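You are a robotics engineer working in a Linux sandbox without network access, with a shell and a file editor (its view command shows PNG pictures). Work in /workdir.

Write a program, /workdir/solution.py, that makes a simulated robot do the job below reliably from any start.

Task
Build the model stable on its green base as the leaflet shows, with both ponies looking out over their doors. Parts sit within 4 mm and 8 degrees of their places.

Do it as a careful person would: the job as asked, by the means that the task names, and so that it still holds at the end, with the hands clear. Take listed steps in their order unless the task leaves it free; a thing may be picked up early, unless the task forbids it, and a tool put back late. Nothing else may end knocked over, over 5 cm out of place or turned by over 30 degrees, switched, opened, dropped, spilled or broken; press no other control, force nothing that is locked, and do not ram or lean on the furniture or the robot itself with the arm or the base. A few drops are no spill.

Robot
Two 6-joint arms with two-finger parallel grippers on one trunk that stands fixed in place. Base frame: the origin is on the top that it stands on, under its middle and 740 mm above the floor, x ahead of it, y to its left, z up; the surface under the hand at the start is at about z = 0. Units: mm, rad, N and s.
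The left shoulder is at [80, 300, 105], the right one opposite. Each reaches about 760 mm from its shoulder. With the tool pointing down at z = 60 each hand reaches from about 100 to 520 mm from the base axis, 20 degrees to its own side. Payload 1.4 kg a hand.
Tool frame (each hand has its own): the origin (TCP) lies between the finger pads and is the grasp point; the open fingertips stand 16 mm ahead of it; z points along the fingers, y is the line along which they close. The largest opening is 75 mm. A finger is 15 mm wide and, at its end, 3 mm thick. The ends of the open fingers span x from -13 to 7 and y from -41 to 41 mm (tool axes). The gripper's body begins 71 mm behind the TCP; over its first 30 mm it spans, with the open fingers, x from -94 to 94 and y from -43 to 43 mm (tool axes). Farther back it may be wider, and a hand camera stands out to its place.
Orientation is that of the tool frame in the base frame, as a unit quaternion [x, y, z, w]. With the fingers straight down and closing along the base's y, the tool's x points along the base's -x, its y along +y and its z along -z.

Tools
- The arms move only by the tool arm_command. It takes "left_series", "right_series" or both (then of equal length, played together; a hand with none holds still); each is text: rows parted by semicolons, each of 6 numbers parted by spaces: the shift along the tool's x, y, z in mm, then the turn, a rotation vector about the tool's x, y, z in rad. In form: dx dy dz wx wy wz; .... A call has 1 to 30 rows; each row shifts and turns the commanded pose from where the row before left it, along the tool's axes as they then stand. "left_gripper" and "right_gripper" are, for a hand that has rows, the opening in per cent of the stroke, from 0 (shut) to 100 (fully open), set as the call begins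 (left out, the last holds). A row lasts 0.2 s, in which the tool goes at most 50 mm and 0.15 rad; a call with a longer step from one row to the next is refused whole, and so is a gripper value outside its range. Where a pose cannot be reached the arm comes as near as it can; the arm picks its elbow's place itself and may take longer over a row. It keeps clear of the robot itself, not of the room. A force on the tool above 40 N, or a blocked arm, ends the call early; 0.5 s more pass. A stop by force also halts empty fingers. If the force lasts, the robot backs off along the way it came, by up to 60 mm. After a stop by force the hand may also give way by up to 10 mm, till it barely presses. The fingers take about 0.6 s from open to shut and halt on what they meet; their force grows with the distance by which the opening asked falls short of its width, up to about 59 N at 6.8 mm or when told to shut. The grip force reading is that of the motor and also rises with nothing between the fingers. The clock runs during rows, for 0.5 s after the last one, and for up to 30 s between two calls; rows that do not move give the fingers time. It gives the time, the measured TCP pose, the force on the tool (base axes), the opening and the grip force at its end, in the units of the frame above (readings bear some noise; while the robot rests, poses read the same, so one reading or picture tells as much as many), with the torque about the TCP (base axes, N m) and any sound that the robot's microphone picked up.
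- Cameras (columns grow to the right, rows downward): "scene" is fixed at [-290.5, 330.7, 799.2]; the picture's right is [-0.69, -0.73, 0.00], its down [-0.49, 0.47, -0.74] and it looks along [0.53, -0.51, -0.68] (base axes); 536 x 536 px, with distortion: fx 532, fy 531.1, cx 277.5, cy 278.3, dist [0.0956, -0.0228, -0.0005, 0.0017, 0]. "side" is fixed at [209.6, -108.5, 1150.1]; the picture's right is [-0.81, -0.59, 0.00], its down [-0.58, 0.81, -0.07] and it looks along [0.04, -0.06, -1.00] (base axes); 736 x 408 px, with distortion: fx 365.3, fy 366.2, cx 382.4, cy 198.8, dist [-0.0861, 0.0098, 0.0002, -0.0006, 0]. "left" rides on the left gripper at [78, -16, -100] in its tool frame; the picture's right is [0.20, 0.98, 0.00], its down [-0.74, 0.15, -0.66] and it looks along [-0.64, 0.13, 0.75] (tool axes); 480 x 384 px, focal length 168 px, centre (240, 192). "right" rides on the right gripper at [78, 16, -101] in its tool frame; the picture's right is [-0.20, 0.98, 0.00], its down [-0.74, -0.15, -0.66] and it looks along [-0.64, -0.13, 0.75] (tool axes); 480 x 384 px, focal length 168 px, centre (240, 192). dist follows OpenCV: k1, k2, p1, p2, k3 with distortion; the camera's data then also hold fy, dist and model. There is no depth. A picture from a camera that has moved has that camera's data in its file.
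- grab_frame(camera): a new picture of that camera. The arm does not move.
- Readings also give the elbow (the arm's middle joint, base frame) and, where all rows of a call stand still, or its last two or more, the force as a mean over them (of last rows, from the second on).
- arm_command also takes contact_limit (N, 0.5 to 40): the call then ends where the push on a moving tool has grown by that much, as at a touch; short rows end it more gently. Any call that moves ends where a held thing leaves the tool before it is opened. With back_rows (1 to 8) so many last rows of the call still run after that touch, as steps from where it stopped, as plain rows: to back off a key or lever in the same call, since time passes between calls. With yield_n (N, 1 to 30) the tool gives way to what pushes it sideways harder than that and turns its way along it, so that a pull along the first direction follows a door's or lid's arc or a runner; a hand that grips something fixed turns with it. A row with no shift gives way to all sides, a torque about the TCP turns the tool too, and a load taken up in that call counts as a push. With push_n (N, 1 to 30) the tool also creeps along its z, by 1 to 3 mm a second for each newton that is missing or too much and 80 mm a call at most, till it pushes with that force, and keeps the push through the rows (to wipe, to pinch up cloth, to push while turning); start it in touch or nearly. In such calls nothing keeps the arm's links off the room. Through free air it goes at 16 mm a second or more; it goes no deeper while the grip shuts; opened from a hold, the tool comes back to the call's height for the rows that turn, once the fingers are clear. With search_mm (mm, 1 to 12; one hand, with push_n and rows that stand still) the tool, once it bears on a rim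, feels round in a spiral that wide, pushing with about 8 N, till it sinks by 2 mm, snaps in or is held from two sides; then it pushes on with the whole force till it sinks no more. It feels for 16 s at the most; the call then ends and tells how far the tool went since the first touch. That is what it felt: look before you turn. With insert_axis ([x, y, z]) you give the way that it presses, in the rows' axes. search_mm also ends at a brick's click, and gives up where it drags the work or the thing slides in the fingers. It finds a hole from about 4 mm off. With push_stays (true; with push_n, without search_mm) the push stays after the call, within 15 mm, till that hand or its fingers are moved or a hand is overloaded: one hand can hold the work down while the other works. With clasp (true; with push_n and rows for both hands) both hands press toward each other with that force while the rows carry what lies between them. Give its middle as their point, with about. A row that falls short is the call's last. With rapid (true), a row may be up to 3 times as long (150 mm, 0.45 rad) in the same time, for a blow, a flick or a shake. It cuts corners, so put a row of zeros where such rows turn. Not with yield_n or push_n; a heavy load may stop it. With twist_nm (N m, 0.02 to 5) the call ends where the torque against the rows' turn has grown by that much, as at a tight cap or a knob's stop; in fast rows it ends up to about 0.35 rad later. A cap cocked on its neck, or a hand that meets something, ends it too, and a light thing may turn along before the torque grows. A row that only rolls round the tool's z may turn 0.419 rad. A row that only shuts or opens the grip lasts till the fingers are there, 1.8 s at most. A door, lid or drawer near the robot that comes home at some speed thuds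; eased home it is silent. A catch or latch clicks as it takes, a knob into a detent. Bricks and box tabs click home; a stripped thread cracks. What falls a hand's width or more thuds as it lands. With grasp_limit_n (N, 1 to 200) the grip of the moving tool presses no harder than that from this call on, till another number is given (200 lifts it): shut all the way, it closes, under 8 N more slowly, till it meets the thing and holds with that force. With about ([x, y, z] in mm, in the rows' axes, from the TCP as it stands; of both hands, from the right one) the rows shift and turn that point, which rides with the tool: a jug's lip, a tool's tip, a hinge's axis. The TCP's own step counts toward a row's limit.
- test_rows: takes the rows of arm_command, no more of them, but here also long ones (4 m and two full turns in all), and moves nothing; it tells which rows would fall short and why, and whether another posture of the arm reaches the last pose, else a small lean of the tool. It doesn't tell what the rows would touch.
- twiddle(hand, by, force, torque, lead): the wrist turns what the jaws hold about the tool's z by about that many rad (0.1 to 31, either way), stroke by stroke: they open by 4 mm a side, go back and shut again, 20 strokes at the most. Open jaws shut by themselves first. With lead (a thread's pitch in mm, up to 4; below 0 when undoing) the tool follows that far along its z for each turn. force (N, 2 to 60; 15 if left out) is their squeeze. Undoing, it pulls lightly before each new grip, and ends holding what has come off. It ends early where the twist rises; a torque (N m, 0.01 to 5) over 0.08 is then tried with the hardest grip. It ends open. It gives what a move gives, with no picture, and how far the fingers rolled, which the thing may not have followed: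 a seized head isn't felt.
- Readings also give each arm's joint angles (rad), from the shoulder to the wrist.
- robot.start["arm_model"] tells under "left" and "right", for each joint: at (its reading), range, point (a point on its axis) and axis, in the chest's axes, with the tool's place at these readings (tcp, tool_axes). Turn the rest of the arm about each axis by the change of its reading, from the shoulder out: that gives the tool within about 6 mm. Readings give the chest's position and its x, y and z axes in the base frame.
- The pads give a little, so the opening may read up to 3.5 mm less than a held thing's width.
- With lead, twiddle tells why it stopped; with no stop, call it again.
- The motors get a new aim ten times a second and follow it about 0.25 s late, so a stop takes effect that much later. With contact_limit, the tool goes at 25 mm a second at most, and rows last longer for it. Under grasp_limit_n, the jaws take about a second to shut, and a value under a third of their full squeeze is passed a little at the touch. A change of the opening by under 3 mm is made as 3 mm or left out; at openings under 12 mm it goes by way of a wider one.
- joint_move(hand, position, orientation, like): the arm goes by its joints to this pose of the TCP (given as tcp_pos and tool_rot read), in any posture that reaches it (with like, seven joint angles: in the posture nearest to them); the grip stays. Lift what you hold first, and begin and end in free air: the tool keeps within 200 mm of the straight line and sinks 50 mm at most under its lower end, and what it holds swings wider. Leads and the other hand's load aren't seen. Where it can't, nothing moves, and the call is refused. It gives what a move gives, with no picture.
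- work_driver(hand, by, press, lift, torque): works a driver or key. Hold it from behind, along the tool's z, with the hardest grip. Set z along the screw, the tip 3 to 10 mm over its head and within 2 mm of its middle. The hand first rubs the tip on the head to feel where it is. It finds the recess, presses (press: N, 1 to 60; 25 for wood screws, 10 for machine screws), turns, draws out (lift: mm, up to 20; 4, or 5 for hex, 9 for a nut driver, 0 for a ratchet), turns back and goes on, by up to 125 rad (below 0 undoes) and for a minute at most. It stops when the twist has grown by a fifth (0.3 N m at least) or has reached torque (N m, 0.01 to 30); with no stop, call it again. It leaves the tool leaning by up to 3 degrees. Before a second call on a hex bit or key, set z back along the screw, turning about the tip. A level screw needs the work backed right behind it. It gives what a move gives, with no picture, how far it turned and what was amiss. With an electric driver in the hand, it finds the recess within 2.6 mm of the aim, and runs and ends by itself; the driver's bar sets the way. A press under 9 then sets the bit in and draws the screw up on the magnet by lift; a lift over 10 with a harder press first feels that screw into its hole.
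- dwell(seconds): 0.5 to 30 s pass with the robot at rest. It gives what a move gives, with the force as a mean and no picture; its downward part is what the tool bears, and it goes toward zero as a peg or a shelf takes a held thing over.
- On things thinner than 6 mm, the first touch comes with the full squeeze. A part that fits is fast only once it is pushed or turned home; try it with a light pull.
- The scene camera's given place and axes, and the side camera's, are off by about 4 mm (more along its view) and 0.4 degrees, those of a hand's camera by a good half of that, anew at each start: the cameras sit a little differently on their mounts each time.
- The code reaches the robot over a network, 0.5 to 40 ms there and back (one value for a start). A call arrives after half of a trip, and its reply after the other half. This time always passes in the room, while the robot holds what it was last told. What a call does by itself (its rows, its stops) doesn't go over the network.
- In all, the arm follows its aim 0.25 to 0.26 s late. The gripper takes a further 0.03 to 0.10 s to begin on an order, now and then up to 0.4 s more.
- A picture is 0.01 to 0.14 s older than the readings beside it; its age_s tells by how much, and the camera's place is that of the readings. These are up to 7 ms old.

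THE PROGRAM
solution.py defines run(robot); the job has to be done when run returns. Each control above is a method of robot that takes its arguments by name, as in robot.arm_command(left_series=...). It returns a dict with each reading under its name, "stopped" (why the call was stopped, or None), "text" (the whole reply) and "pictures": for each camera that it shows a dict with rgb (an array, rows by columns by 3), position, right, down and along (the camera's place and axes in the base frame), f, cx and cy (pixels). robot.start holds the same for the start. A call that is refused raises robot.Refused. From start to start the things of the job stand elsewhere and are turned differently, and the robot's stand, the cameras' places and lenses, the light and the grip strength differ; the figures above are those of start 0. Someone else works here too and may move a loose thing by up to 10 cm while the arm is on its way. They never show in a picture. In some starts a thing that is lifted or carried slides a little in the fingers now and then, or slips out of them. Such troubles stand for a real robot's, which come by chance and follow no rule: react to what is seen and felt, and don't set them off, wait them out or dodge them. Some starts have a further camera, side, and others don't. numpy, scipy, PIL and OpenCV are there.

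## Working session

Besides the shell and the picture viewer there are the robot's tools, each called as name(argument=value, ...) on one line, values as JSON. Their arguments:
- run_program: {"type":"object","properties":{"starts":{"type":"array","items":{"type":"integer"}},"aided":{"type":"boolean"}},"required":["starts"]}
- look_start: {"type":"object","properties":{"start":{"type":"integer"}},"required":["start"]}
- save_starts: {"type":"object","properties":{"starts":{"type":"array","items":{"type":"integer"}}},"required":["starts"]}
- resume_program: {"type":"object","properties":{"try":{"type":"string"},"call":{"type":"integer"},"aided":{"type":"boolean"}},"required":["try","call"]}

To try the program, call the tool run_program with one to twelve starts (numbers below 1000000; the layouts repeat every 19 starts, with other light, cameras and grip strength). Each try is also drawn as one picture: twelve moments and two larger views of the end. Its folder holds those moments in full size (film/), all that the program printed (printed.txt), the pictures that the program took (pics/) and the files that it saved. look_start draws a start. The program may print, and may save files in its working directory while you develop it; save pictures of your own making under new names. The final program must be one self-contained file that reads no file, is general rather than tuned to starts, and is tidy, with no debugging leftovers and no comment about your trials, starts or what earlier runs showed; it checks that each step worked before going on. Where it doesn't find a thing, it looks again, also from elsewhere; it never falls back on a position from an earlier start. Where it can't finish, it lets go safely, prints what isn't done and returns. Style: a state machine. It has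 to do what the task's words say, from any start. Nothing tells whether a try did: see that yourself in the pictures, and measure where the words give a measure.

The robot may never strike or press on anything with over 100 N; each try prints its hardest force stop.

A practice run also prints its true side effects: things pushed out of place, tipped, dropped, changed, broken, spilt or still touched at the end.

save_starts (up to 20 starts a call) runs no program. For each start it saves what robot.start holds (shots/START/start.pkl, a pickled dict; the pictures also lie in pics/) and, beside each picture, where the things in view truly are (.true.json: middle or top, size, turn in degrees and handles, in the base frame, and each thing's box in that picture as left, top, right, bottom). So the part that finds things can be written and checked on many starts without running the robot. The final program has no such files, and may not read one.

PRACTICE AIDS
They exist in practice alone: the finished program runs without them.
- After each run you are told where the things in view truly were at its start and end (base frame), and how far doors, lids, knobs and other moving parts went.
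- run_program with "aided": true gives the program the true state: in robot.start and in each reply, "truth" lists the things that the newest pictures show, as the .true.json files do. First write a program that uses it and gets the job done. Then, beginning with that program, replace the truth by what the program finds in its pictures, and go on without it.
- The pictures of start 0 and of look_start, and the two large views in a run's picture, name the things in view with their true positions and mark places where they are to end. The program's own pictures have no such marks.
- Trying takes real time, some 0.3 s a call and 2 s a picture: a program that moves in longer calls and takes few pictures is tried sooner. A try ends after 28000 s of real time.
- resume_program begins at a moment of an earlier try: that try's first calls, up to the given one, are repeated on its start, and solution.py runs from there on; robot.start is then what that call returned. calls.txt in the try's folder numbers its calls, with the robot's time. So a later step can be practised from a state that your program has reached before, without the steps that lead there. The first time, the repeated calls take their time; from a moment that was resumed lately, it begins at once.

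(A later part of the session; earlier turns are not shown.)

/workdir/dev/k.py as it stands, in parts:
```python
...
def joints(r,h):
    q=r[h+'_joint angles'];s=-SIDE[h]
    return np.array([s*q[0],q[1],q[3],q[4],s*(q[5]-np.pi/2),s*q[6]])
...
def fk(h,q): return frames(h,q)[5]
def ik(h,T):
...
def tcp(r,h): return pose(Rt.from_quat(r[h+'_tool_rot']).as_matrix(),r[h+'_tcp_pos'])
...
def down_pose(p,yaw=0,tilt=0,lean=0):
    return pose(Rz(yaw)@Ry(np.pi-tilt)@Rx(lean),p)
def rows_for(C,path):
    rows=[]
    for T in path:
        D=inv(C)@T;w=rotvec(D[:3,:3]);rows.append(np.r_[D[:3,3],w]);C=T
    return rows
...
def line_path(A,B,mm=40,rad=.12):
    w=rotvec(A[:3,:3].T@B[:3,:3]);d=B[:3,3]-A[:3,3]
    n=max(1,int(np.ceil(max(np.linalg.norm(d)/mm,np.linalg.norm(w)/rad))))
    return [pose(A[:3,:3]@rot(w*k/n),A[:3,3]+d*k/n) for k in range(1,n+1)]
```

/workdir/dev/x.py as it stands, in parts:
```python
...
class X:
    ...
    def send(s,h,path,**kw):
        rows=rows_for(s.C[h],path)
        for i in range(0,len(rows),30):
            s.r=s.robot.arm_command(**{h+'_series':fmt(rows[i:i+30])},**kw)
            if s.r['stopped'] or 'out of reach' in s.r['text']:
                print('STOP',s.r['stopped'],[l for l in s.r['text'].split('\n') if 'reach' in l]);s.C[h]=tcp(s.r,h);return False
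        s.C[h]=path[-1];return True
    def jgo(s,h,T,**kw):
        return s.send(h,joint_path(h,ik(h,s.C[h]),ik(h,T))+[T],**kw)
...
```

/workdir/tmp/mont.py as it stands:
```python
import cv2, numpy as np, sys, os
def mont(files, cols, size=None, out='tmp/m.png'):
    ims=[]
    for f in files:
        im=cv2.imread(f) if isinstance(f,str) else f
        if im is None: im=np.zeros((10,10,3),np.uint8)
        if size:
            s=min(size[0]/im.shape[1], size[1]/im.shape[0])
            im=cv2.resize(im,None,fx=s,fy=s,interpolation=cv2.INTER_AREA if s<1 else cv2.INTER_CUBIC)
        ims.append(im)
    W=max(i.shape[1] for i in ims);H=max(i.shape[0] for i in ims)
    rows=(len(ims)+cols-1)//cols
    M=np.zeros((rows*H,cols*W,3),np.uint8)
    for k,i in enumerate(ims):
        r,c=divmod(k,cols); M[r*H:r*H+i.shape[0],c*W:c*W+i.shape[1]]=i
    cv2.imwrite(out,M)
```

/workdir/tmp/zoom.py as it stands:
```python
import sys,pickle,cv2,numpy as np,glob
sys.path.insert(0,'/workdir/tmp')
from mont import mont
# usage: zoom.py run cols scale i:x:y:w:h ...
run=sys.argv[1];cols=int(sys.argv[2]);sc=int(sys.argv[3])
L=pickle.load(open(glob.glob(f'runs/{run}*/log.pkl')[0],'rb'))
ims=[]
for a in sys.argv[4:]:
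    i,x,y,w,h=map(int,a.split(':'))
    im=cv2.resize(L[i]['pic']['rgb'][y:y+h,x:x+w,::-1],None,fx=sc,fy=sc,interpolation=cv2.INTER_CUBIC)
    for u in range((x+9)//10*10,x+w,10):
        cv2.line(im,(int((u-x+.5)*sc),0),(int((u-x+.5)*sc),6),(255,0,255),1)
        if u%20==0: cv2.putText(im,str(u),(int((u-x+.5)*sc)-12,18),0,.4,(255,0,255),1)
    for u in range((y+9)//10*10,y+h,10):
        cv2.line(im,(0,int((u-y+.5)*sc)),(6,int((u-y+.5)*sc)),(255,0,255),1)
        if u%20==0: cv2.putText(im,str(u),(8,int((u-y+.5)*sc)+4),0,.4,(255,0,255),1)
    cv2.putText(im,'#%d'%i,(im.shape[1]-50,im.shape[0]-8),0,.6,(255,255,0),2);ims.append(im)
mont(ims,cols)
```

View /workdir/tmp/m.png

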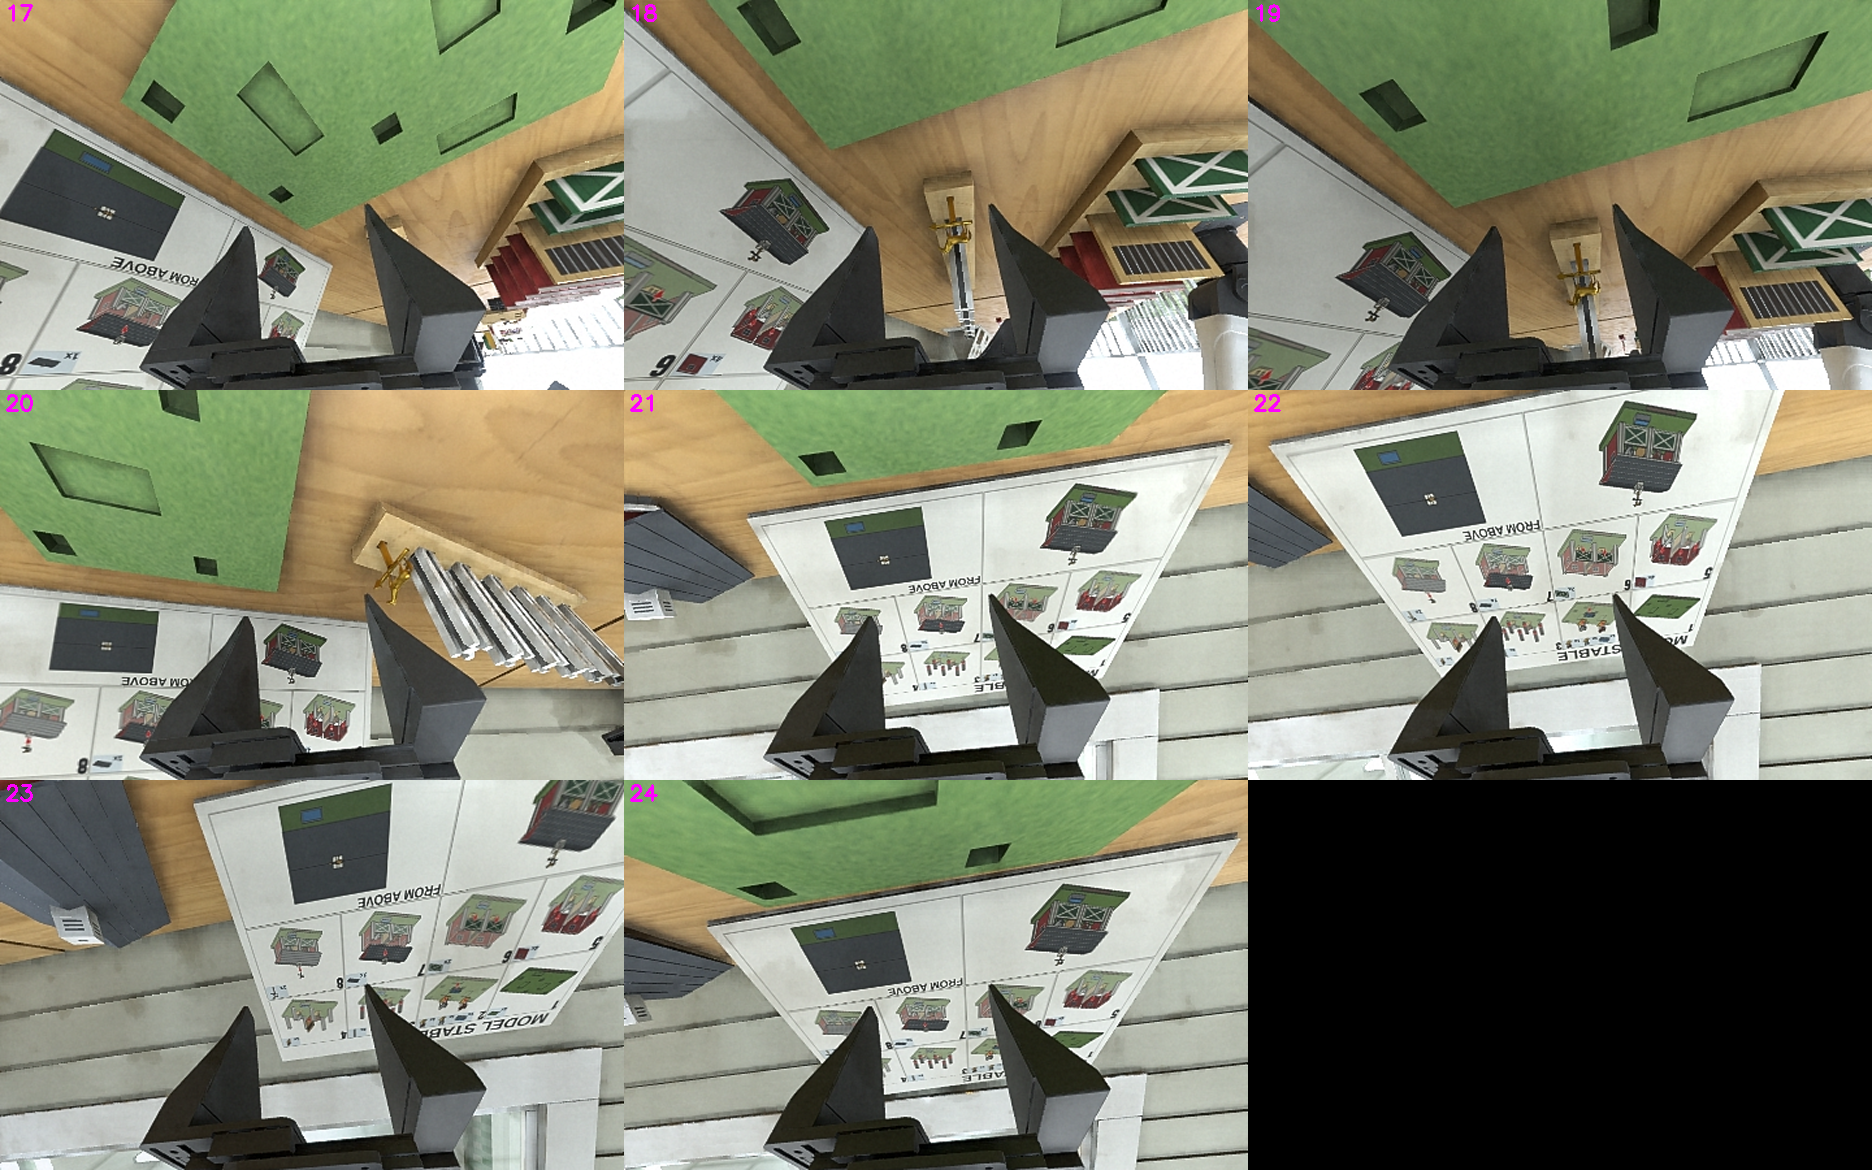

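```bash
cd /workdir && python tmp/zoom.py 006 3 6 18:210:120:100:100 19:210:160:100:100 20:255:80:100:100 22:250:0:100:100 22:70:20:100:100 23:380:0:100:100
```

```text
(no output)
```

View /workdir/tmp/m.png

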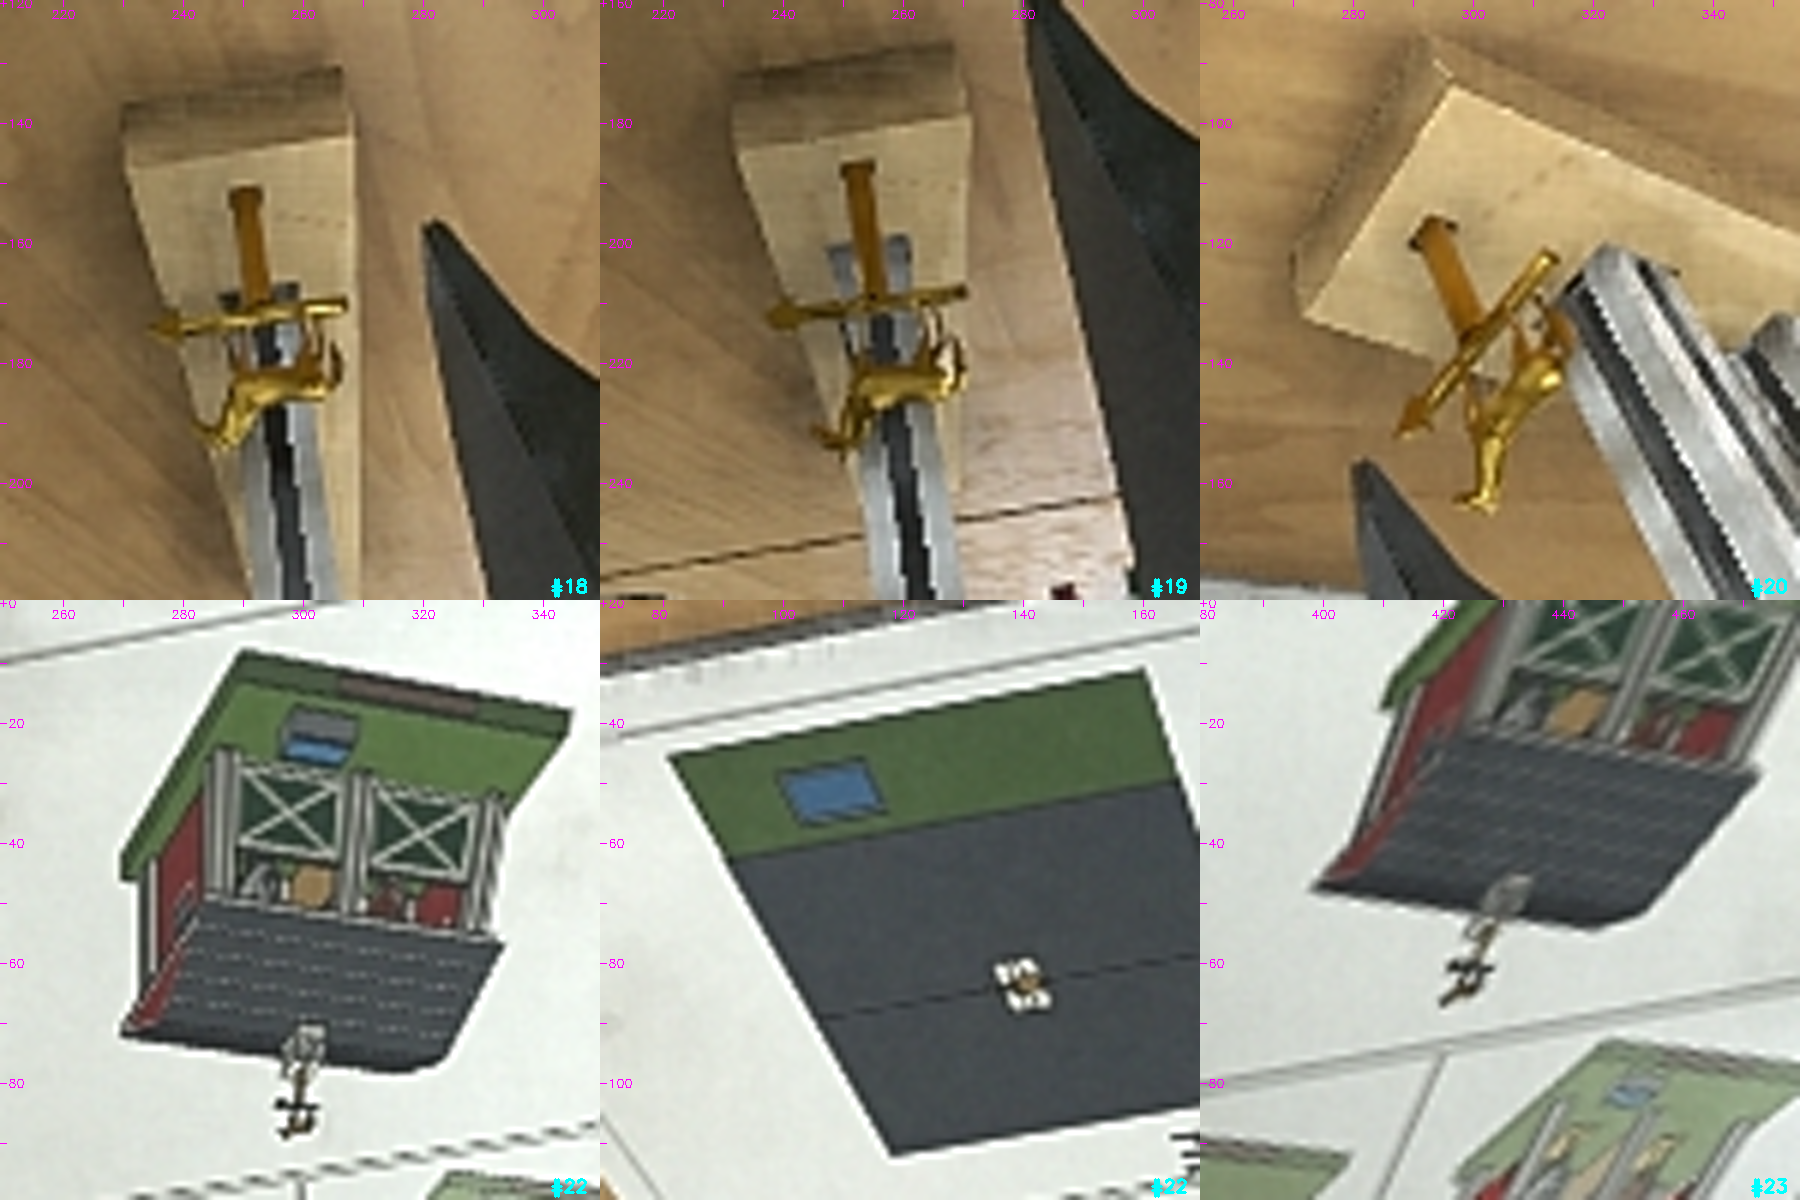

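```bash
cd /workdir && python -c "
import pickle
L=pickle.load(open('runs/006_start3/log.pkl','rb'))
r=L[5]['r']
for k,v in r.items(): print(k,repr(v)[:900])
print({k:(v if k!='rgb' else v.shape) for k,v in L[5]['pic'].items()})
"; ls runs/006_start3; head -c 600 runs/006_start3/calls.txt
cat > solution.py <<'E'
import sys; sys.path.insert(0,'/workdir/dev')
from x import *
def run(robot):
    x=X(robot);h='right';log=[]
    def cmd(q,n=1,hold=0):
        q0=ik(h,x.C[h]);path=[fk(h,q0+(q-q0)*(k+1)/n) for k in range(n)]+[fk(h,q)]*hold
        x.send(h,path);log.append((tag,q.copy(),ik(h,tcp(x.r,h)),joints(x.r,h),x.r[h+'_wrist_force'],x.r['time']))
    T=down_pose((330,-300,210),0,np.radians(25))
    x.jgo(h,T);q=ik(h,T)
    tag='steps'
    S=np.array([1,1,1,2,2,2])*.0015
    seq=list(range(0,16))+list(range(16,-16,-1))+list(range(-16,8))
    for k in seq: cmd(q+S*k)
    tag='repeat'
    rng=np.random.default_rng(0)
    for n in (1,3,8):
        for k in range(6):
            cmd(q+S*rng.uniform(20,30,6),2);cmd(q+S*rng.uniform(-2,2,6),n)
    tag='dither'
    for k in range(6):
        qq=q+S*rng.uniform(-10,10,6)
        path=[fk(h,qq+S*a*(-1)**j) for j,a in enumerate(np.linspace(20,0,12))]
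        x.send(h,path);log.append((tag,qq.copy(),ik(h,tcp(x.r,h)),joints(x.r,h),x.r[h+'_wrist_force'],x.r['time']))
    pickle.dump(log,open('fr.pkl','wb'))
E
```

```text
stopped None
text "time: 14.9\nleft_tcp_pos: [396.9, 294.1, 115.9]\nleft_tool_rot: [-0.001, 1.0, -0.006, -0.005]\nleft_wrist_force: [-1.2, -0.4, 0.4]\nleft_ft_torque: [-0.01, 0.01, 0.0]\nleft_opening: 74.9\nleft_gripper_force: 0.0\nleft_joint angles: [0.01, 0.436, 0.0, 1.33, 1.386, 1.559, 0.012]\nleft_elbow: [192.1, 299.0, 344.1]\nright_tcp_pos: [318.2, -476.2, 110.3]\nright_tool_rot: [0.744, 0.668, 0.001, -0.004]\nright_wrist_force: [-1.4, 2.0, -0.3]\nright_ft_torque: [0.05, 0.01, -0.02]\nright_opening: 74.9\nright_gripper_force: 0.1\nright_joint angles: [-0.717, 0.25, 0.0, 1.602, 1.295, 1.566, 0.962]\nright_elbow: [124.0, -356.3, 361.0]\nright joints allow a turn about the tool's z of: [1.047, -3.142]\nchest position: [-0.0, 0.1, 104.9]\nchest axes: [[1.0, 0.0, 0.0], [0.0, 1.0, 0.0], [0.0, 0.0, 1.0]]"
time 14.9
left_tcp_pos [396.9, 294.1, 115.9]
left_tool_rot [-0.001, 1.0, -0.006, -0.005]
left_wrist_force [-1.2, -0.4, 0.4]
left_ft_torque [-0.01, 0.01, 0.0]
left_opening 74.9
left_gripper_force 0.0
left_joint angles [0.01, 0.436, 0.0, 1.33, 1.386, 1.559, 0.012]
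left_elbow [192.1, 299.0, 344.1]
right_tcp_pos [318.2, -476.2, 110.3]
right_tool_rot [0.744, 0.668, 0.001, -0.004]
right_wrist_force [-1.4, 2.0, -0.3]
right_ft_torque [0.05, 0.01, -0.02]
right_opening 74.9
right_gripper_force 0.1
right_joint angles [-0.717, 0.25, 0.0, 1.602, 1.295, 1.566, 0.962]
right_elbow [124.0, -356.3, 361.0]
right joints allow a turn about the tool's z of [1.047, -3.142]
chest position [-0.0, 0.1, 104.9]
chest axes [[1.0, 0.0, 0.0], [0.0, 1.0, 0.0], [0.0, 0.0, 1.0]]
{'position': array([ 343.6, -400.4,  211.9]), 'right': array([ 0.9522, -0.3055, -0.0034]), 'down': array([-0.2294, -0.7224,  0.6522]), 'along': array([-0.2017, -0.6203, -0.758 ]), 'f': 167.6, 'cx': 240.0, 'cy': 192.0, 'age_s': 0.033, 'rgb': (384, 480, 3)}
calls.txt
film
film.png
log.pkl
pics
printed.txt
solution.py
1 1.6 s arm_command
2 1.6 s grab_frame
3 3.1 s arm_command
4 3.2 s grab_frame
5 6.3 s arm_command
6 6.3 s grab_frame
7 12.1 s arm_command
8 12.1 s grab_frame
9 13.7 s arm_command
10 13.7 s grab_frame
11 14.9 s arm_command
12 14.9 s grab_frame
13 21.0 s arm_command
14 21.1 s grab_frame
15 24.6 s arm_command
16 24.6 s grab_frame
17 25.8 s arm_command
18 25.8 s grab_frame
19 27.6 s arm_command
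20 27.6 s grab_frame
21 29.2 s arm_command
22 29.2 s grab_frame
23 30.7 s arm_command
24 30.8 s grab_frame
25 33.3 s arm_command
26 33.4 s grab_frame
27 35.3 s arm_command
28 35.3 s grab_frame
29 37.7 s arm
```

run_program(starts=[0,3])

```text
start 0: the program crashed; ended at 57 s after 77 calls; force stops 0; side effects: none; picture: runs/007_start0/film.png
truly, at the start (base frame, mm): stable base middle [253.0, -212.0, 8.0], turned 2.0 degrees; grooved post middle [440.0, 147.0, 64.0], turned -87.0 degrees; grooved post middle [443.0, 100.0, 64.0], turned -87.0 degrees; grooved post middle [446.0, 52.0, 64.0], turned -87.0 degrees; grooved post middle [448.0, 4.0, 64.0], turned -87.0 degrees; grooved post middle [451.0, -44.0, 64.0], turned -87.0 degrees; grooved post middle [454.0, -92.0, 64.0], turned -87.0 degrees; red wall middle [263.0, 182.0, 55.0], turned -9.0 degrees; red wall middle [257.0, 143.0, 55.0], turned -9.0 degrees; red wall middle [250.0, 105.0, 55.0], turned -9.0 degrees; red wall middle [244.0, 66.0, 55.0], turned -9.0 degrees; stall divider middle [238.0, 28.0, 55.0], turned -9.0 degrees; green half door middle [231.0, -11.0, 33.0], turned -9.0 degrees; green half door middle [225.0, -49.0, 33.0], turned -9.0 degrees; brown pony middle [75.0, -598.0, 39.0], turned 6.0 degrees; grey pony middle [120.0, -403.0, 39.0], turned 29.0 degrees
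truly, at the end (base frame, mm): stable base middle [253.0, -212.0, 8.0], turned 2.0 degrees; grooved post middle [440.0, 147.0, 64.0], turned -87.0 degrees; grooved post middle [443.0, 100.0, 64.0], turned -87.0 degrees; grooved post middle [446.0, 52.0, 64.0], turned -87.0 degrees; grooved post middle [448.0, 4.0, 64.0], turned -87.0 degrees; grooved post middle [451.0, -44.0, 64.0], turned -87.0 degrees; grooved post middle [454.0, -92.0, 64.0], turned -87.0 degrees; red wall middle [263.0, 182.0, 55.0], turned -9.0 degrees; red wall middle [257.0, 143.0, 55.0], turned -9.0 degrees; red wall middle [250.0, 105.0, 55.0], turned -9.0 degrees; red wall middle [244.0, 66.0, 55.0], turned -9.0 degrees; stall divider middle [238.0, 28.0, 55.0], turned -9.0 degrees; green half door middle [231.0, -11.0, 33.0], turned -9.0 degrees; green half door middle [225.0, -49.0, 33.0], turned -9.0 degrees; brown pony middle [75.0, -598.0, 39.0], turned 6.0 degrees; grey pony middle [120.0, -403.0, 39.0], turned 29.0 degrees
Traceback (most recent call last):
  File "solution.py", line 18, in run
    cmd(q+S*rng.uniform(20,30,6),2);cmd(q+S*rng.uniform(-2,2,6),n)
                                    ~~~^^^^^^^^^^^^^^^^^^^^^^^^^^^
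  File "solution.py", line 7, in cmd
    x.send(h,path);log.append((tag,q.copy(),ik(h,tcp(x.r,h)),joints(x.r,h),x.r[h+'_wrist_force'],x.r['time']))
    ~~~~~~^^^^^^^^
  File "/workdir/dev/x.py", line 9, in send
    s.r=s.robot.arm_command(**{h+'_series':fmt(rows[i:i+30])},**kw)
        ~~~~~~~~~~~~~~~~~~~^^^^^^^^^^^^^^^^^^^^^^^^^^^^^^^^^^^^^^^^
Refused: row 1 steps farther than a row can; nothing moved

start 3: the program crashed; ended at 58 s after 77 calls; force stops 0; side effects: none; picture: runs/007_start3/film.png
truly, at the start (base frame, mm): stable base middle [360.0, -158.0, 8.0], turned 177.0 degrees; grooved post middle [474.0, 296.0, 64.0], turned -100.0 degrees; grooved post middle [465.0, 249.0, 64.0], turned -100.0 degrees; grooved post middle [457.0, 202.0, 64.0], turned -100.0 degrees; grooved post middle [448.0, 155.0, 64.0], turned -100.0 degrees; grooved post middle [440.0, 107.0, 64.0], turned -100.0 degrees; grooved post middle [431.0, 60.0, 64.0], turned -100.0 degrees; red wall middle [277.0, 276.0, 55.0], turned -16.0 degrees; red wall middle [266.0, 238.0, 55.0], turned -16.0 degrees; red wall middle [254.0, 201.0, 55.0], turned -16.0 degrees; red wall middle [243.0, 163.0, 55.0], turned -16.0 degrees; stall divider middle [232.0, 126.0, 55.0], turned -16.0 degrees; green half door middle [221.0, 89.0, 33.0], turned -16.0 degrees; green half door middle [210.0, 51.0, 33.0], turned -16.0 degrees; brown pony middle [321.0, -427.0, 39.0], turned -6.0 degrees; grey pony middle [193.0, -544.0, 39.0], turned -74.0 degrees
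truly, at the end (base frame, mm): stable base middle [360.0, -158.0, 8.0], turned 177.0 degrees; grooved post middle [474.0, 296.0, 64.0], turned -100.0 degrees; grooved post middle [465.0, 249.0, 64.0], turned -100.0 degrees; grooved post middle [457.0, 202.0, 64.0], turned -100.0 degrees; grooved post middle [448.0, 155.0, 64.0], turned -100.0 degrees; grooved post middle [440.0, 107.0, 64.0], turned -100.0 degrees; grooved post middle [431.0, 60.0, 64.0], turned -100.0 degrees; red wall middle [277.0, 276.0, 55.0], turned -16.0 degrees; red wall middle [266.0, 238.0, 55.0], turned -16.0 degrees; red wall middle [254.0, 201.0, 55.0], turned -16.0 degrees; red wall middle [243.0, 163.0, 55.0], turned -16.0 degrees; stall divider middle [232.0, 126.0, 55.0], turned -16.0 degrees; green half door middle [221.0, 89.0, 33.0], turned -16.0 degrees; green half door middle [210.0, 51.0, 33.0], turned -16.0 degrees; brown pony middle [321.0, -427.0, 39.0], turned -6.0 degrees; grey pony middle [193.0, -544.0, 39.0], turned -74.0 degrees
Traceback (most recent call last):
  File "solution.py", line 18, in run
    cmd(q+S*rng.uniform(20,30,6),2);cmd(q+S*rng.uniform(-2,2,6),n)
                                    ~~~^^^^^^^^^^^^^^^^^^^^^^^^^^^
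  File "solution.py", line 7, in cmd
    x.send(h,path);log.append((tag,q.copy(),ik(h,tcp(x.r,h)),joints(x.r,h),x.r[h+'_wrist_force'],x.r['time']))
    ~~~~~~^^^^^^^^
  File "/workdir/dev/x.py", line 9, in send
    s.r=s.robot.arm_command(**{h+'_series':fmt(rows[i:i+30])},**kw)
        ~~~~~~~~~~~~~~~~~~~^^^^^^^^^^^^^^^^^^^^^^^^^^^^^^^^^^^^^^^^
Refused: row 1 steps farther than a row can; nothing moved
```

```bash
cd /workdir && sed -i 's/for n in (1,3,8)/for n in (2,4,10)/; s/cmd(q+S\*rng.uniform(20,30,6),2)/cmd(q+S*rng.uniform(20,30,6),3)/; s/np.linspace(20,0,12)/np.linspace(12,0,12)/; s/qq=q+S\*rng.uniform(-10,10,6)/qq=q+S*rng.uniform(-4,4,6)/' solution.py
```

```text
(no output)
```

run_program(starts=[3])

```text
start 3: the program crashed; ended at 105 s after 110 calls; force stops 0; side effects: none; picture: runs/008_start3/film.png
truly, at the start (base frame, mm): stable base middle [360.0, -158.0, 8.0], turned 177.0 degrees; grooved post middle [474.0, 296.0, 64.0], turned -100.0 degrees; grooved post middle [465.0, 249.0, 64.0], turned -100.0 degrees; grooved post middle [457.0, 202.0, 64.0], turned -100.0 degrees; grooved post middle [448.0, 155.0, 64.0], turned -100.0 degrees; grooved post middle [440.0, 107.0, 64.0], turned -100.0 degrees; grooved post middle [431.0, 60.0, 64.0], turned -100.0 degrees; red wall middle [277.0, 276.0, 55.0], turned -16.0 degrees; red wall middle [266.0, 238.0, 55.0], turned -16.0 degrees; red wall middle [254.0, 201.0, 55.0], turned -16.0 degrees; red wall middle [243.0, 163.0, 55.0], turned -16.0 degrees; stall divider middle [232.0, 126.0, 55.0], turned -16.0 degrees; green half door middle [221.0, 89.0, 33.0], turned -16.0 degrees; green half door middle [210.0, 51.0, 33.0], turned -16.0 degrees; brown pony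 middle [321.0, -427.0, 39.0], turned -6.0 degrees; grey pony middle [193.0, -544.0, 39.0], turned -74.0 degrees
truly, at the end (base frame, mm): stable base middle [360.0, -158.0, 8.0], turned 177.0 degrees; grooved post middle [474.0, 296.0, 64.0], turned -100.0 degrees; grooved post middle [465.0, 249.0, 64.0], turned -100.0 degrees; grooved post middle [457.0, 202.0, 64.0], turned -100.0 degrees; grooved post middle [448.0, 155.0, 64.0], turned -100.0 degrees; grooved post middle [440.0, 107.0, 64.0], turned -100.0 degrees; grooved post middle [431.0, 60.0, 64.0], turned -100.0 degrees; red wall middle [277.0, 276.0, 55.0], turned -16.0 degrees; red wall middle [266.0, 238.0, 55.0], turned -16.0 degrees; red wall middle [254.0, 201.0, 55.0], turned -16.0 degrees; red wall middle [243.0, 163.0, 55.0], turned -16.0 degrees; stall divider middle [232.0, 126.0, 55.0], turned -16.0 degrees; green half door middle [221.0, 89.0, 33.0], turned -16.0 degrees; green half door middle [210.0, 51.0, 33.0], turned -16.0 degrees; brown pony middle [321.0, -427.0, 39.0], turned -6.0 degrees; grey pony middle [193.0, -544.0, 39.0], turned -74.0 degrees
Traceback (most recent call last):
  File "solution.py", line 23, in run
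    x.send(h,path);log.append((tag,qq.copy(),ik(h,tcp(x.r,h)),joints(x.r,h),x.r[h+'_wrist_force'],x.r['time']))
    ~~~~~~^^^^^^^^
  File "/workdir/dev/x.py", line 9, in send
    s.r=s.robot.arm_command(**{h+'_series':fmt(rows[i:i+30])},**kw)
        ~~~~~~~~~~~~~~~~~~~^^^^^^^^^^^^^^^^^^^^^^^^^^^^^^^^^^^^^^^^
Refused: row 2 steps farther than a row can; nothing moved
```

```bash
cd /workdir && python -c "import matplotlib; print(matplotlib.__version__)"; python -c "
import pickle,glob,numpy as np
np.set_printoptions(precision=1,suppress=True,linewidth=170)
L=pickle.load(open(sorted(glob.glob('runs/*/fr.pkl'))[-1],'rb'))
q0=L[0][1]
for t,c,m,j,f,tm in L:
    if t=='steps': print(t[0],((c-q0)*1e3)[[0,3]],np.round((j-q0)*1e3).astype(int),np.round((j-c)*1e3).astype(int))
for t,c,m,j,f,tm in L:
    if t!='steps': print(t[0],np.round((j-c)*1e3).astype(int),f)
"
```

```text
Traceback (most recent call last):
  File "<string>", line 1, in <module>
    import matplotlib; print(matplotlib.__version__)
    ^^^^^^^^^^^^^^^^^
ModuleNotFoundError: No module named 'matplotlib'
Traceback (most recent call last):
  File "<string>", line 4, in <module>
    L=pickle.load(open(sorted(glob.glob('runs/*/fr.pkl'))[-1],'rb'))
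                       ~~~~~~~~~~~~~~~~~~~~~~~~~~~~~~~~~~^^^^
IndexError: list index out of range
```

```bash
cd /workdir && python - <<'E'
s=open('dev/x.py').read()
s=s.replace("        rows=rows_for(s.C[h],path)\n","        path=[P for A,B in zip([s.C[h]]+path[:-1],path) for P in line_path(A,B,48,.145)]\n        rows=rows_for(s.C[h],path)\n")
open('dev/x.py','w').write(s)
s=open('solution.py').read()
s=s.replace("x.r['time']))\n    T=","x.r['time']));pickle.dump(log,open('fr.pkl','wb'))\n    T=")
open('solution.py','w').write(s)
E
```

```text
(no output)
```

run_program(starts=[3])

```text
start 3: the program ran to its end; ended at 124 s after 115 calls; force stops 0; side effects: none; picture: runs/009_start3/film.png
truly, at the start (base frame, mm): stable base middle [360.0, -158.0, 8.0], turned 177.0 degrees; grooved post middle [474.0, 296.0, 64.0], turned -100.0 degrees; grooved post middle [465.0, 249.0, 64.0], turned -100.0 degrees; grooved post middle [457.0, 202.0, 64.0], turned -100.0 degrees; grooved post middle [448.0, 155.0, 64.0], turned -100.0 degrees; grooved post middle [440.0, 107.0, 64.0], turned -100.0 degrees; grooved post middle [431.0, 60.0, 64.0], turned -100.0 degrees; red wall middle [277.0, 276.0, 55.0], turned -16.0 degrees; red wall middle [266.0, 238.0, 55.0], turned -16.0 degrees; red wall middle [254.0, 201.0, 55.0], turned -16.0 degrees; red wall middle [243.0, 163.0, 55.0], turned -16.0 degrees; stall divider middle [232.0, 126.0, 55.0], turned -16.0 degrees; green half door middle [221.0, 89.0, 33.0], turned -16.0 degrees; green half door middle [210.0, 51.0, 33.0], turned -16.0 degrees; brown pony middle [321.0, -427.0, 39.0], turned -6.0 degrees; grey pony middle [193.0, -544.0, 39.0], turned -74.0 degrees
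truly, at the end (base frame, mm): stable base middle [360.0, -158.0, 8.0], turned 177.0 degrees; grooved post middle [474.0, 296.0, 64.0], turned -100.0 degrees; grooved post middle [465.0, 249.0, 64.0], turned -100.0 degrees; grooved post middle [457.0, 202.0, 64.0], turned -100.0 degrees; grooved post middle [448.0, 155.0, 64.0], turned -100.0 degrees; grooved post middle [440.0, 107.0, 64.0], turned -100.0 degrees; grooved post middle [431.0, 60.0, 64.0], turned -100.0 degrees; red wall middle [277.0, 276.0, 55.0], turned -16.0 degrees; red wall middle [266.0, 238.0, 55.0], turned -16.0 degrees; red wall middle [254.0, 201.0, 55.0], turned -16.0 degrees; red wall middle [243.0, 163.0, 55.0], turned -16.0 degrees; stall divider middle [232.0, 126.0, 55.0], turned -16.0 degrees; green half door middle [221.0, 89.0, 33.0], turned -16.0 degrees; green half door middle [210.0, 51.0, 33.0], turned -16.0 degrees; brown pony middle [321.0, -427.0, 39.0], turned -6.0 degrees; grey pony middle [193.0, -544.0, 39.0], turned -74.0 degrees
```

```bash
cd /workdir && python -c "
import pickle,glob,numpy as np
np.set_printoptions(precision=1,suppress=True,linewidth=170)
L=pickle.load(open(sorted(glob.glob('runs/*/fr.pkl'))[-1],'rb'))
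q0=L[0][1]
for t,c,m,j,f,tm in L:
    if t=='steps': print(((c-q0)*1e3)[[0,3]],np.round((j-q0)*1e3).astype(int),np.round((j-c)*1e3).astype(int))
for t,c,m,j,f,tm in L:
    if t!='steps': print(t[0],np.round((j-c)*1e3).astype(int),f)
"
```

```text
[0. 0.] [ 5  1 -5 10 -5  7] [ 5  1 -5 10 -5  7]
[1.5 3. ] [ 9  1  4  8 -4  7] [ 8  0  2  5 -7  4]
[3. 6.] [ 5  1  2  8 -5  7] [  2  -2  -1   2 -11   1]
[4.5 9. ] [ 5  1  4  8 -5  7] [  0  -3  -1  -1 -14  -2]
[ 6. 12.] [7 1 4 8 3 7] [ 1 -5 -2 -4 -9 -5]
[ 7.5 15. ] [5 1 7 8 2 7] [ -2  -6  -1  -7 -13  -8]
[ 9. 18.] [ 5  3  6 13  9  7] [ -4  -6  -3  -5  -9 -11]
[10.5 21. ] [ 7  3  7 13  9 14] [ -4  -7  -4  -8 -12  -7]
[12. 24.] [10  3 12 13 17 14] [ -2  -9   0 -11  -7 -10]
[13.5 27. ] [10  3 12 13 16 14] [ -3 -10  -2 -14 -11 -13]
[15. 30.] [14 11 14 22 22 23] [-1 -4 -1 -8 -8 -7]
[16.5 33. ] [12 11 14 22 21 23] [ -5  -5  -3 -11 -12 -10]
[18. 36.] [12 11 16 24 26 26] [ -6  -7  -2 -12 -10 -10]
[19.5 39. ] [16 15 18 32 31 31] [-3 -4 -2 -7 -8 -8]
[21. 42.] [16 15 19 34 33 31] [ -5  -6  -2  -8  -9 -11]
[22.5 45. ] [16 15 21 34 31 31] [ -6  -7  -2 -11 -14 -14]
[24. 48.] [23 15 25 34 43 44] [ -1  -9   1 -14  -5  -4]
[22.5 45. ] [21 18 25 36 43 44] [-1 -4  2 -9 -2 -1]
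[21. 42.] [21 20 25 36 42 44] [ 0 -1  4 -6  0  2]
[19.5 39. ] [19 22 25 36 42 44] [-1  3  5 -3  3  5]
[18. 36.] [17 20 25 36 38 40] [-1  2  7  0  2  4]
[16.5 33. ] [17 20 23 36 40 40] [1 4 6 3 7 7]
[15. 30.] [19 20 23 36 40 40] [ 4  5  8  6 10 10]
[13.5 27. ] [19 20 21 32 40 38] [ 6  7  7  5 13 11]
[12. 24.] [16 18 19 29 31 26] [4 6 7 5 7 2]
[10.5 21. ] [14 18 16 29 29 26] [3 8 5 8 8 5]
[ 9. 18.] [12 15 16 22 24 21] [3 6 7 4 6 3]
[ 7.5 15. ] [12 16 14 22 24 21] [5 9 6 7 9 6]
[ 6. 12.] [12 15 14 18 24 19] [ 6  9  8  6 12  7]
[4.5 9. ] [10 15 14 17 17 16] [ 6 11  9  8  8  7]
[3. 6.] [ 9 13  7 17 17 16] [ 6 10  4 11 11 10]
[1.5 3. ] [ 5 11  7 11 10 10] [ 4 10  5  8  7  7]
[0. 0.] [ 7 11  6 11 10  9] [ 7 11  6 11 10  9]
[-1.5 -3. ] [2 8 6 8 3 3] [ 4 10  7 11  6  6]
[-3. -6.] [7 1 6 3 7 5] [10  4  9  9 13 11]
[-4.5 -9. ] [ 3 -1  6 -1  5  2] [ 8  4 10  8 14 11]
[ -6. -12.] [ 0 -1  6 -4 -4  0] [ 6  5 12  8  8 12]
[ -7.5 -15. ] [ 0 -1  6 -8 -2 -2] [ 8  7 13  7 13 13]
[ -9. -18.] [ -2  -3   0 -10  -9  -5] [ 7  6  9  8  9 13]
[-10.5 -21. ] [ -5  -1  -1 -10 -11  -7] [ 6 10  9 11 10 14]
[-12. -24.] [ -5  -4  -5 -16 -12 -16] [ 7  8  7  8 12  8]
[-13.5 -27. ] [ -7  -8  -5 -16 -19 -17] [ 6  6  8 11  8 10]
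[-15. -30.] [ -9  -8  -8 -16 -19 -21] [ 6  7  7 14 11  9]
[-16.5 -33. ] [-14  -8  -8 -20 -28 -24] [ 3  9  8 13  5  9]
[-18. -36.] [-12 -10  -8 -27 -26 -24] [ 6  8 10  9 10 12]
[-19.5 -39. ] [-12 -15  -8 -32 -26 -24] [ 8  5 11  7 13 15]
[-21. -42.] [-14 -13 -10 -32 -32 -35] [ 7  8 11 10 10  7]
[-22.5 -45. ] [-17 -15 -10 -41 -39 -38] [ 5  8 12  4  6  7]
[-24. -48.] [-19 -15 -14 -41 -37 -42] [ 5  9 10  7 11  6]
[-22.5 -45. ] [-19 -15 -15 -41 -37 -40] [3 8 7 4 8 5]
[-21. -42.] [-19 -15 -14 -41 -37 -40] [2 6 7 1 5 2]
[-19.5 -39. ] [-19 -15 -14 -41 -37 -40] [ 1  5  5 -2  2 -1]
[-18. -36.] [-17 -15 -14 -41 -37 -40] [ 1  3  4 -5 -1 -4]
[-16.5 -33. ] [-16 -15 -14 -41 -35 -37] [ 1  2  2 -8 -2 -4]
[-15. -30.] [-16 -15 -14 -37 -37 -35] [-1  0  1 -7 -7 -5]
[-13.5 -27. ] [-14 -15 -14 -37 -32 -33] [ -1  -1  -1 -10  -5  -6]
[-12. -24.] [-14 -15 -14 -30 -30 -33] [-2 -3 -2 -6 -6 -9]
[-10.5 -21. ] [-14 -15  -8 -30 -30 -31] [ -3  -4   2  -9  -9 -10]
[ -9. -18.] [-14 -15  -8 -23 -28 -31] [ -5  -6   1  -5 -10 -13]
[ -7.5 -15. ] [-10 -15  -8 -22 -23 -19] [-3 -7 -1 -7 -8 -4]
[ -6. -12.] [-10 -15  -8 -23 -23 -17] [ -4  -9  -2 -11 -11  -5]
[-4.5 -9. ] [ -7 -10  -8 -16 -16 -16] [-2 -5 -4 -7 -7 -7]
[-3. -6.] [ -7 -11  -8 -16 -16 -16] [ -4  -8  -5 -10 -10 -10]
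[-1.5 -3. ] [ -7 -10  -3 -11 -16 -14] [ -6  -8  -2  -8 -13 -11]
[0. 0.] [ -3 -10   0 -11  -7 -10] [ -3 -10   0 -11  -7 -10]
[1.5 3. ] [-3 -6  0 -6 -7 -5] [ -5  -7  -2  -9 -10  -8]
[3. 6.] [-3 -6  2 -6 -7 -3] [ -6  -9  -1 -12 -13  -9]
[4.5 9. ] [0 1 2 4 0 0] [-5 -3 -3 -5 -9 -9]
[ 6. 12.] [0 1 2 6 2 3] [ -6  -5  -4  -6 -10  -9]
[ 7.5 15. ] [0 1 7 6 2 3] [ -8  -6  -1  -9 -13 -12]
[ 9. 18.] [ 3  1  7 11  9  9] [-6 -8 -2 -7 -9 -9]
[10.5 21. ] [ 5  1  7 11 10  9] [ -6  -9  -4 -10 -11 -12]
r [ -9 -11  -3 -16 -11  -8] [0.9, -0.5, -0.5]
r [ 1 12 12 10  8  8] [-1.7, 1.0, -2.7]
r [ -6  -8  -8 -12  -9 -13] [-0.1, -0.3, 1.1]
r [ 1 10  7 12  5  1] [1.6, 0.6, -0.1]
r [ -6  -6 -10 -10  -7 -12] [1.4, -0.3, 0.7]
r [ 4 12  9  8 14  4] [0.0, 0.4, -1.1]
r [-6 -7 -9 -9 -7 -9] [-0.6, -0.8, 0.7]
r [ 2 14  6 15  8  2] [-0.1, 1.7, -0.8]
r [-10 -12  -7  -8 -13 -13] [-0.3, -0.7, -0.7]
r [ 6 13  4 14 10  3] [0.6, 0.8, -0.5]
r [ -6  -4 -11  -9  -8 -10] [1.1, -0.8, 2.1]
r [ 7 10  7 16 13 11] [1.2, 0.0, 0.7]
r [-4 -7 -8 -7 -8 -8] [0.0, 0.0, -0.7]
r [ 7  8 14 10 14 11] [1.1, 1.0, 0.4]
r [ -3 -14  -1 -14  -9  -5] [-1.0, -0.4, 0.7]
r [ 4  5 14  8 11  9] [-0.2, 1.1, -0.4]
r [ -8 -15   2 -14 -11 -13] [0.0, -0.8, -0.3]
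r [ 3  7  5 12 10  9] [-1.0, 0.8, -1.9]
r [-1 -9 -9 -9 -4 -4] [-0.8, 0.1, 0.9]
r [ 5  3 11 11 15  8] [2.1, 0.9, 0.3]
r [ -4 -13  -3 -13  -7  -6] [0.7, -0.1, 0.8]
r [ 3 11 13 10  8  6] [-0.8, 0.3, -1.5]
r [ -4  -9  -2 -16  -6  -9] [0.5, 0.1, 0.7]
r [ 4  7  8 12  8  7] [0.8, -0.5, -1.2]
r [ -6  -7  -3 -11  -9 -13] [-1.0, -0.1, -0.2]
r [ 3  7 13 13 13  7] [1.0, 1.1, 0.6]
r [ -9 -10  -6  -9 -14  -8] [-0.4, -0.1, -0.3]
r [ 7  5 12  8 12 12] [-0.7, 1.0, -1.2]
r [ -5 -13  -3 -10  -6  -6] [1.0, -1.3, 1.4]
r [ 8  6 11 11 12  7] [0.6, 0.2, -0.1]
r [ -3 -12  -6 -11  -6  -7] [-0.9, 0.2, -0.5]
r [ 8  7 13 12 13 10] [1.2, 0.6, -1.2]
r [ -7 -13  -5  -6 -10 -10] [0.7, -0.9, 0.8]
r [ 6  8 10 14 10  9] [-0.8, -0.4, -2.0]
r [ -4 -14   1 -14  -5  -7] [-0.8, -1.0, 0.0]
r [ 7  5 16  8 12  6] [0.4, 0.8, -0.5]
d [ 3 -6  9 -1  0  0] [0.2, 0.2, -0.7]
d [ 3 -3  7  1  3  3] [1.2, 0.1, 0.4]
d [ 0 -6  6  0  3 -2] [-0.9, 0.4, -0.5]
d [  0   0   7 -11   0  -5] [0.2, 0.5, 0.0]
d [ 2 -4  8 -4  2  0] [0.6, 0.0, 0.2]
d [ 1 -6  5 -2  1  1] [0.2, 0.4, 0.1]
```

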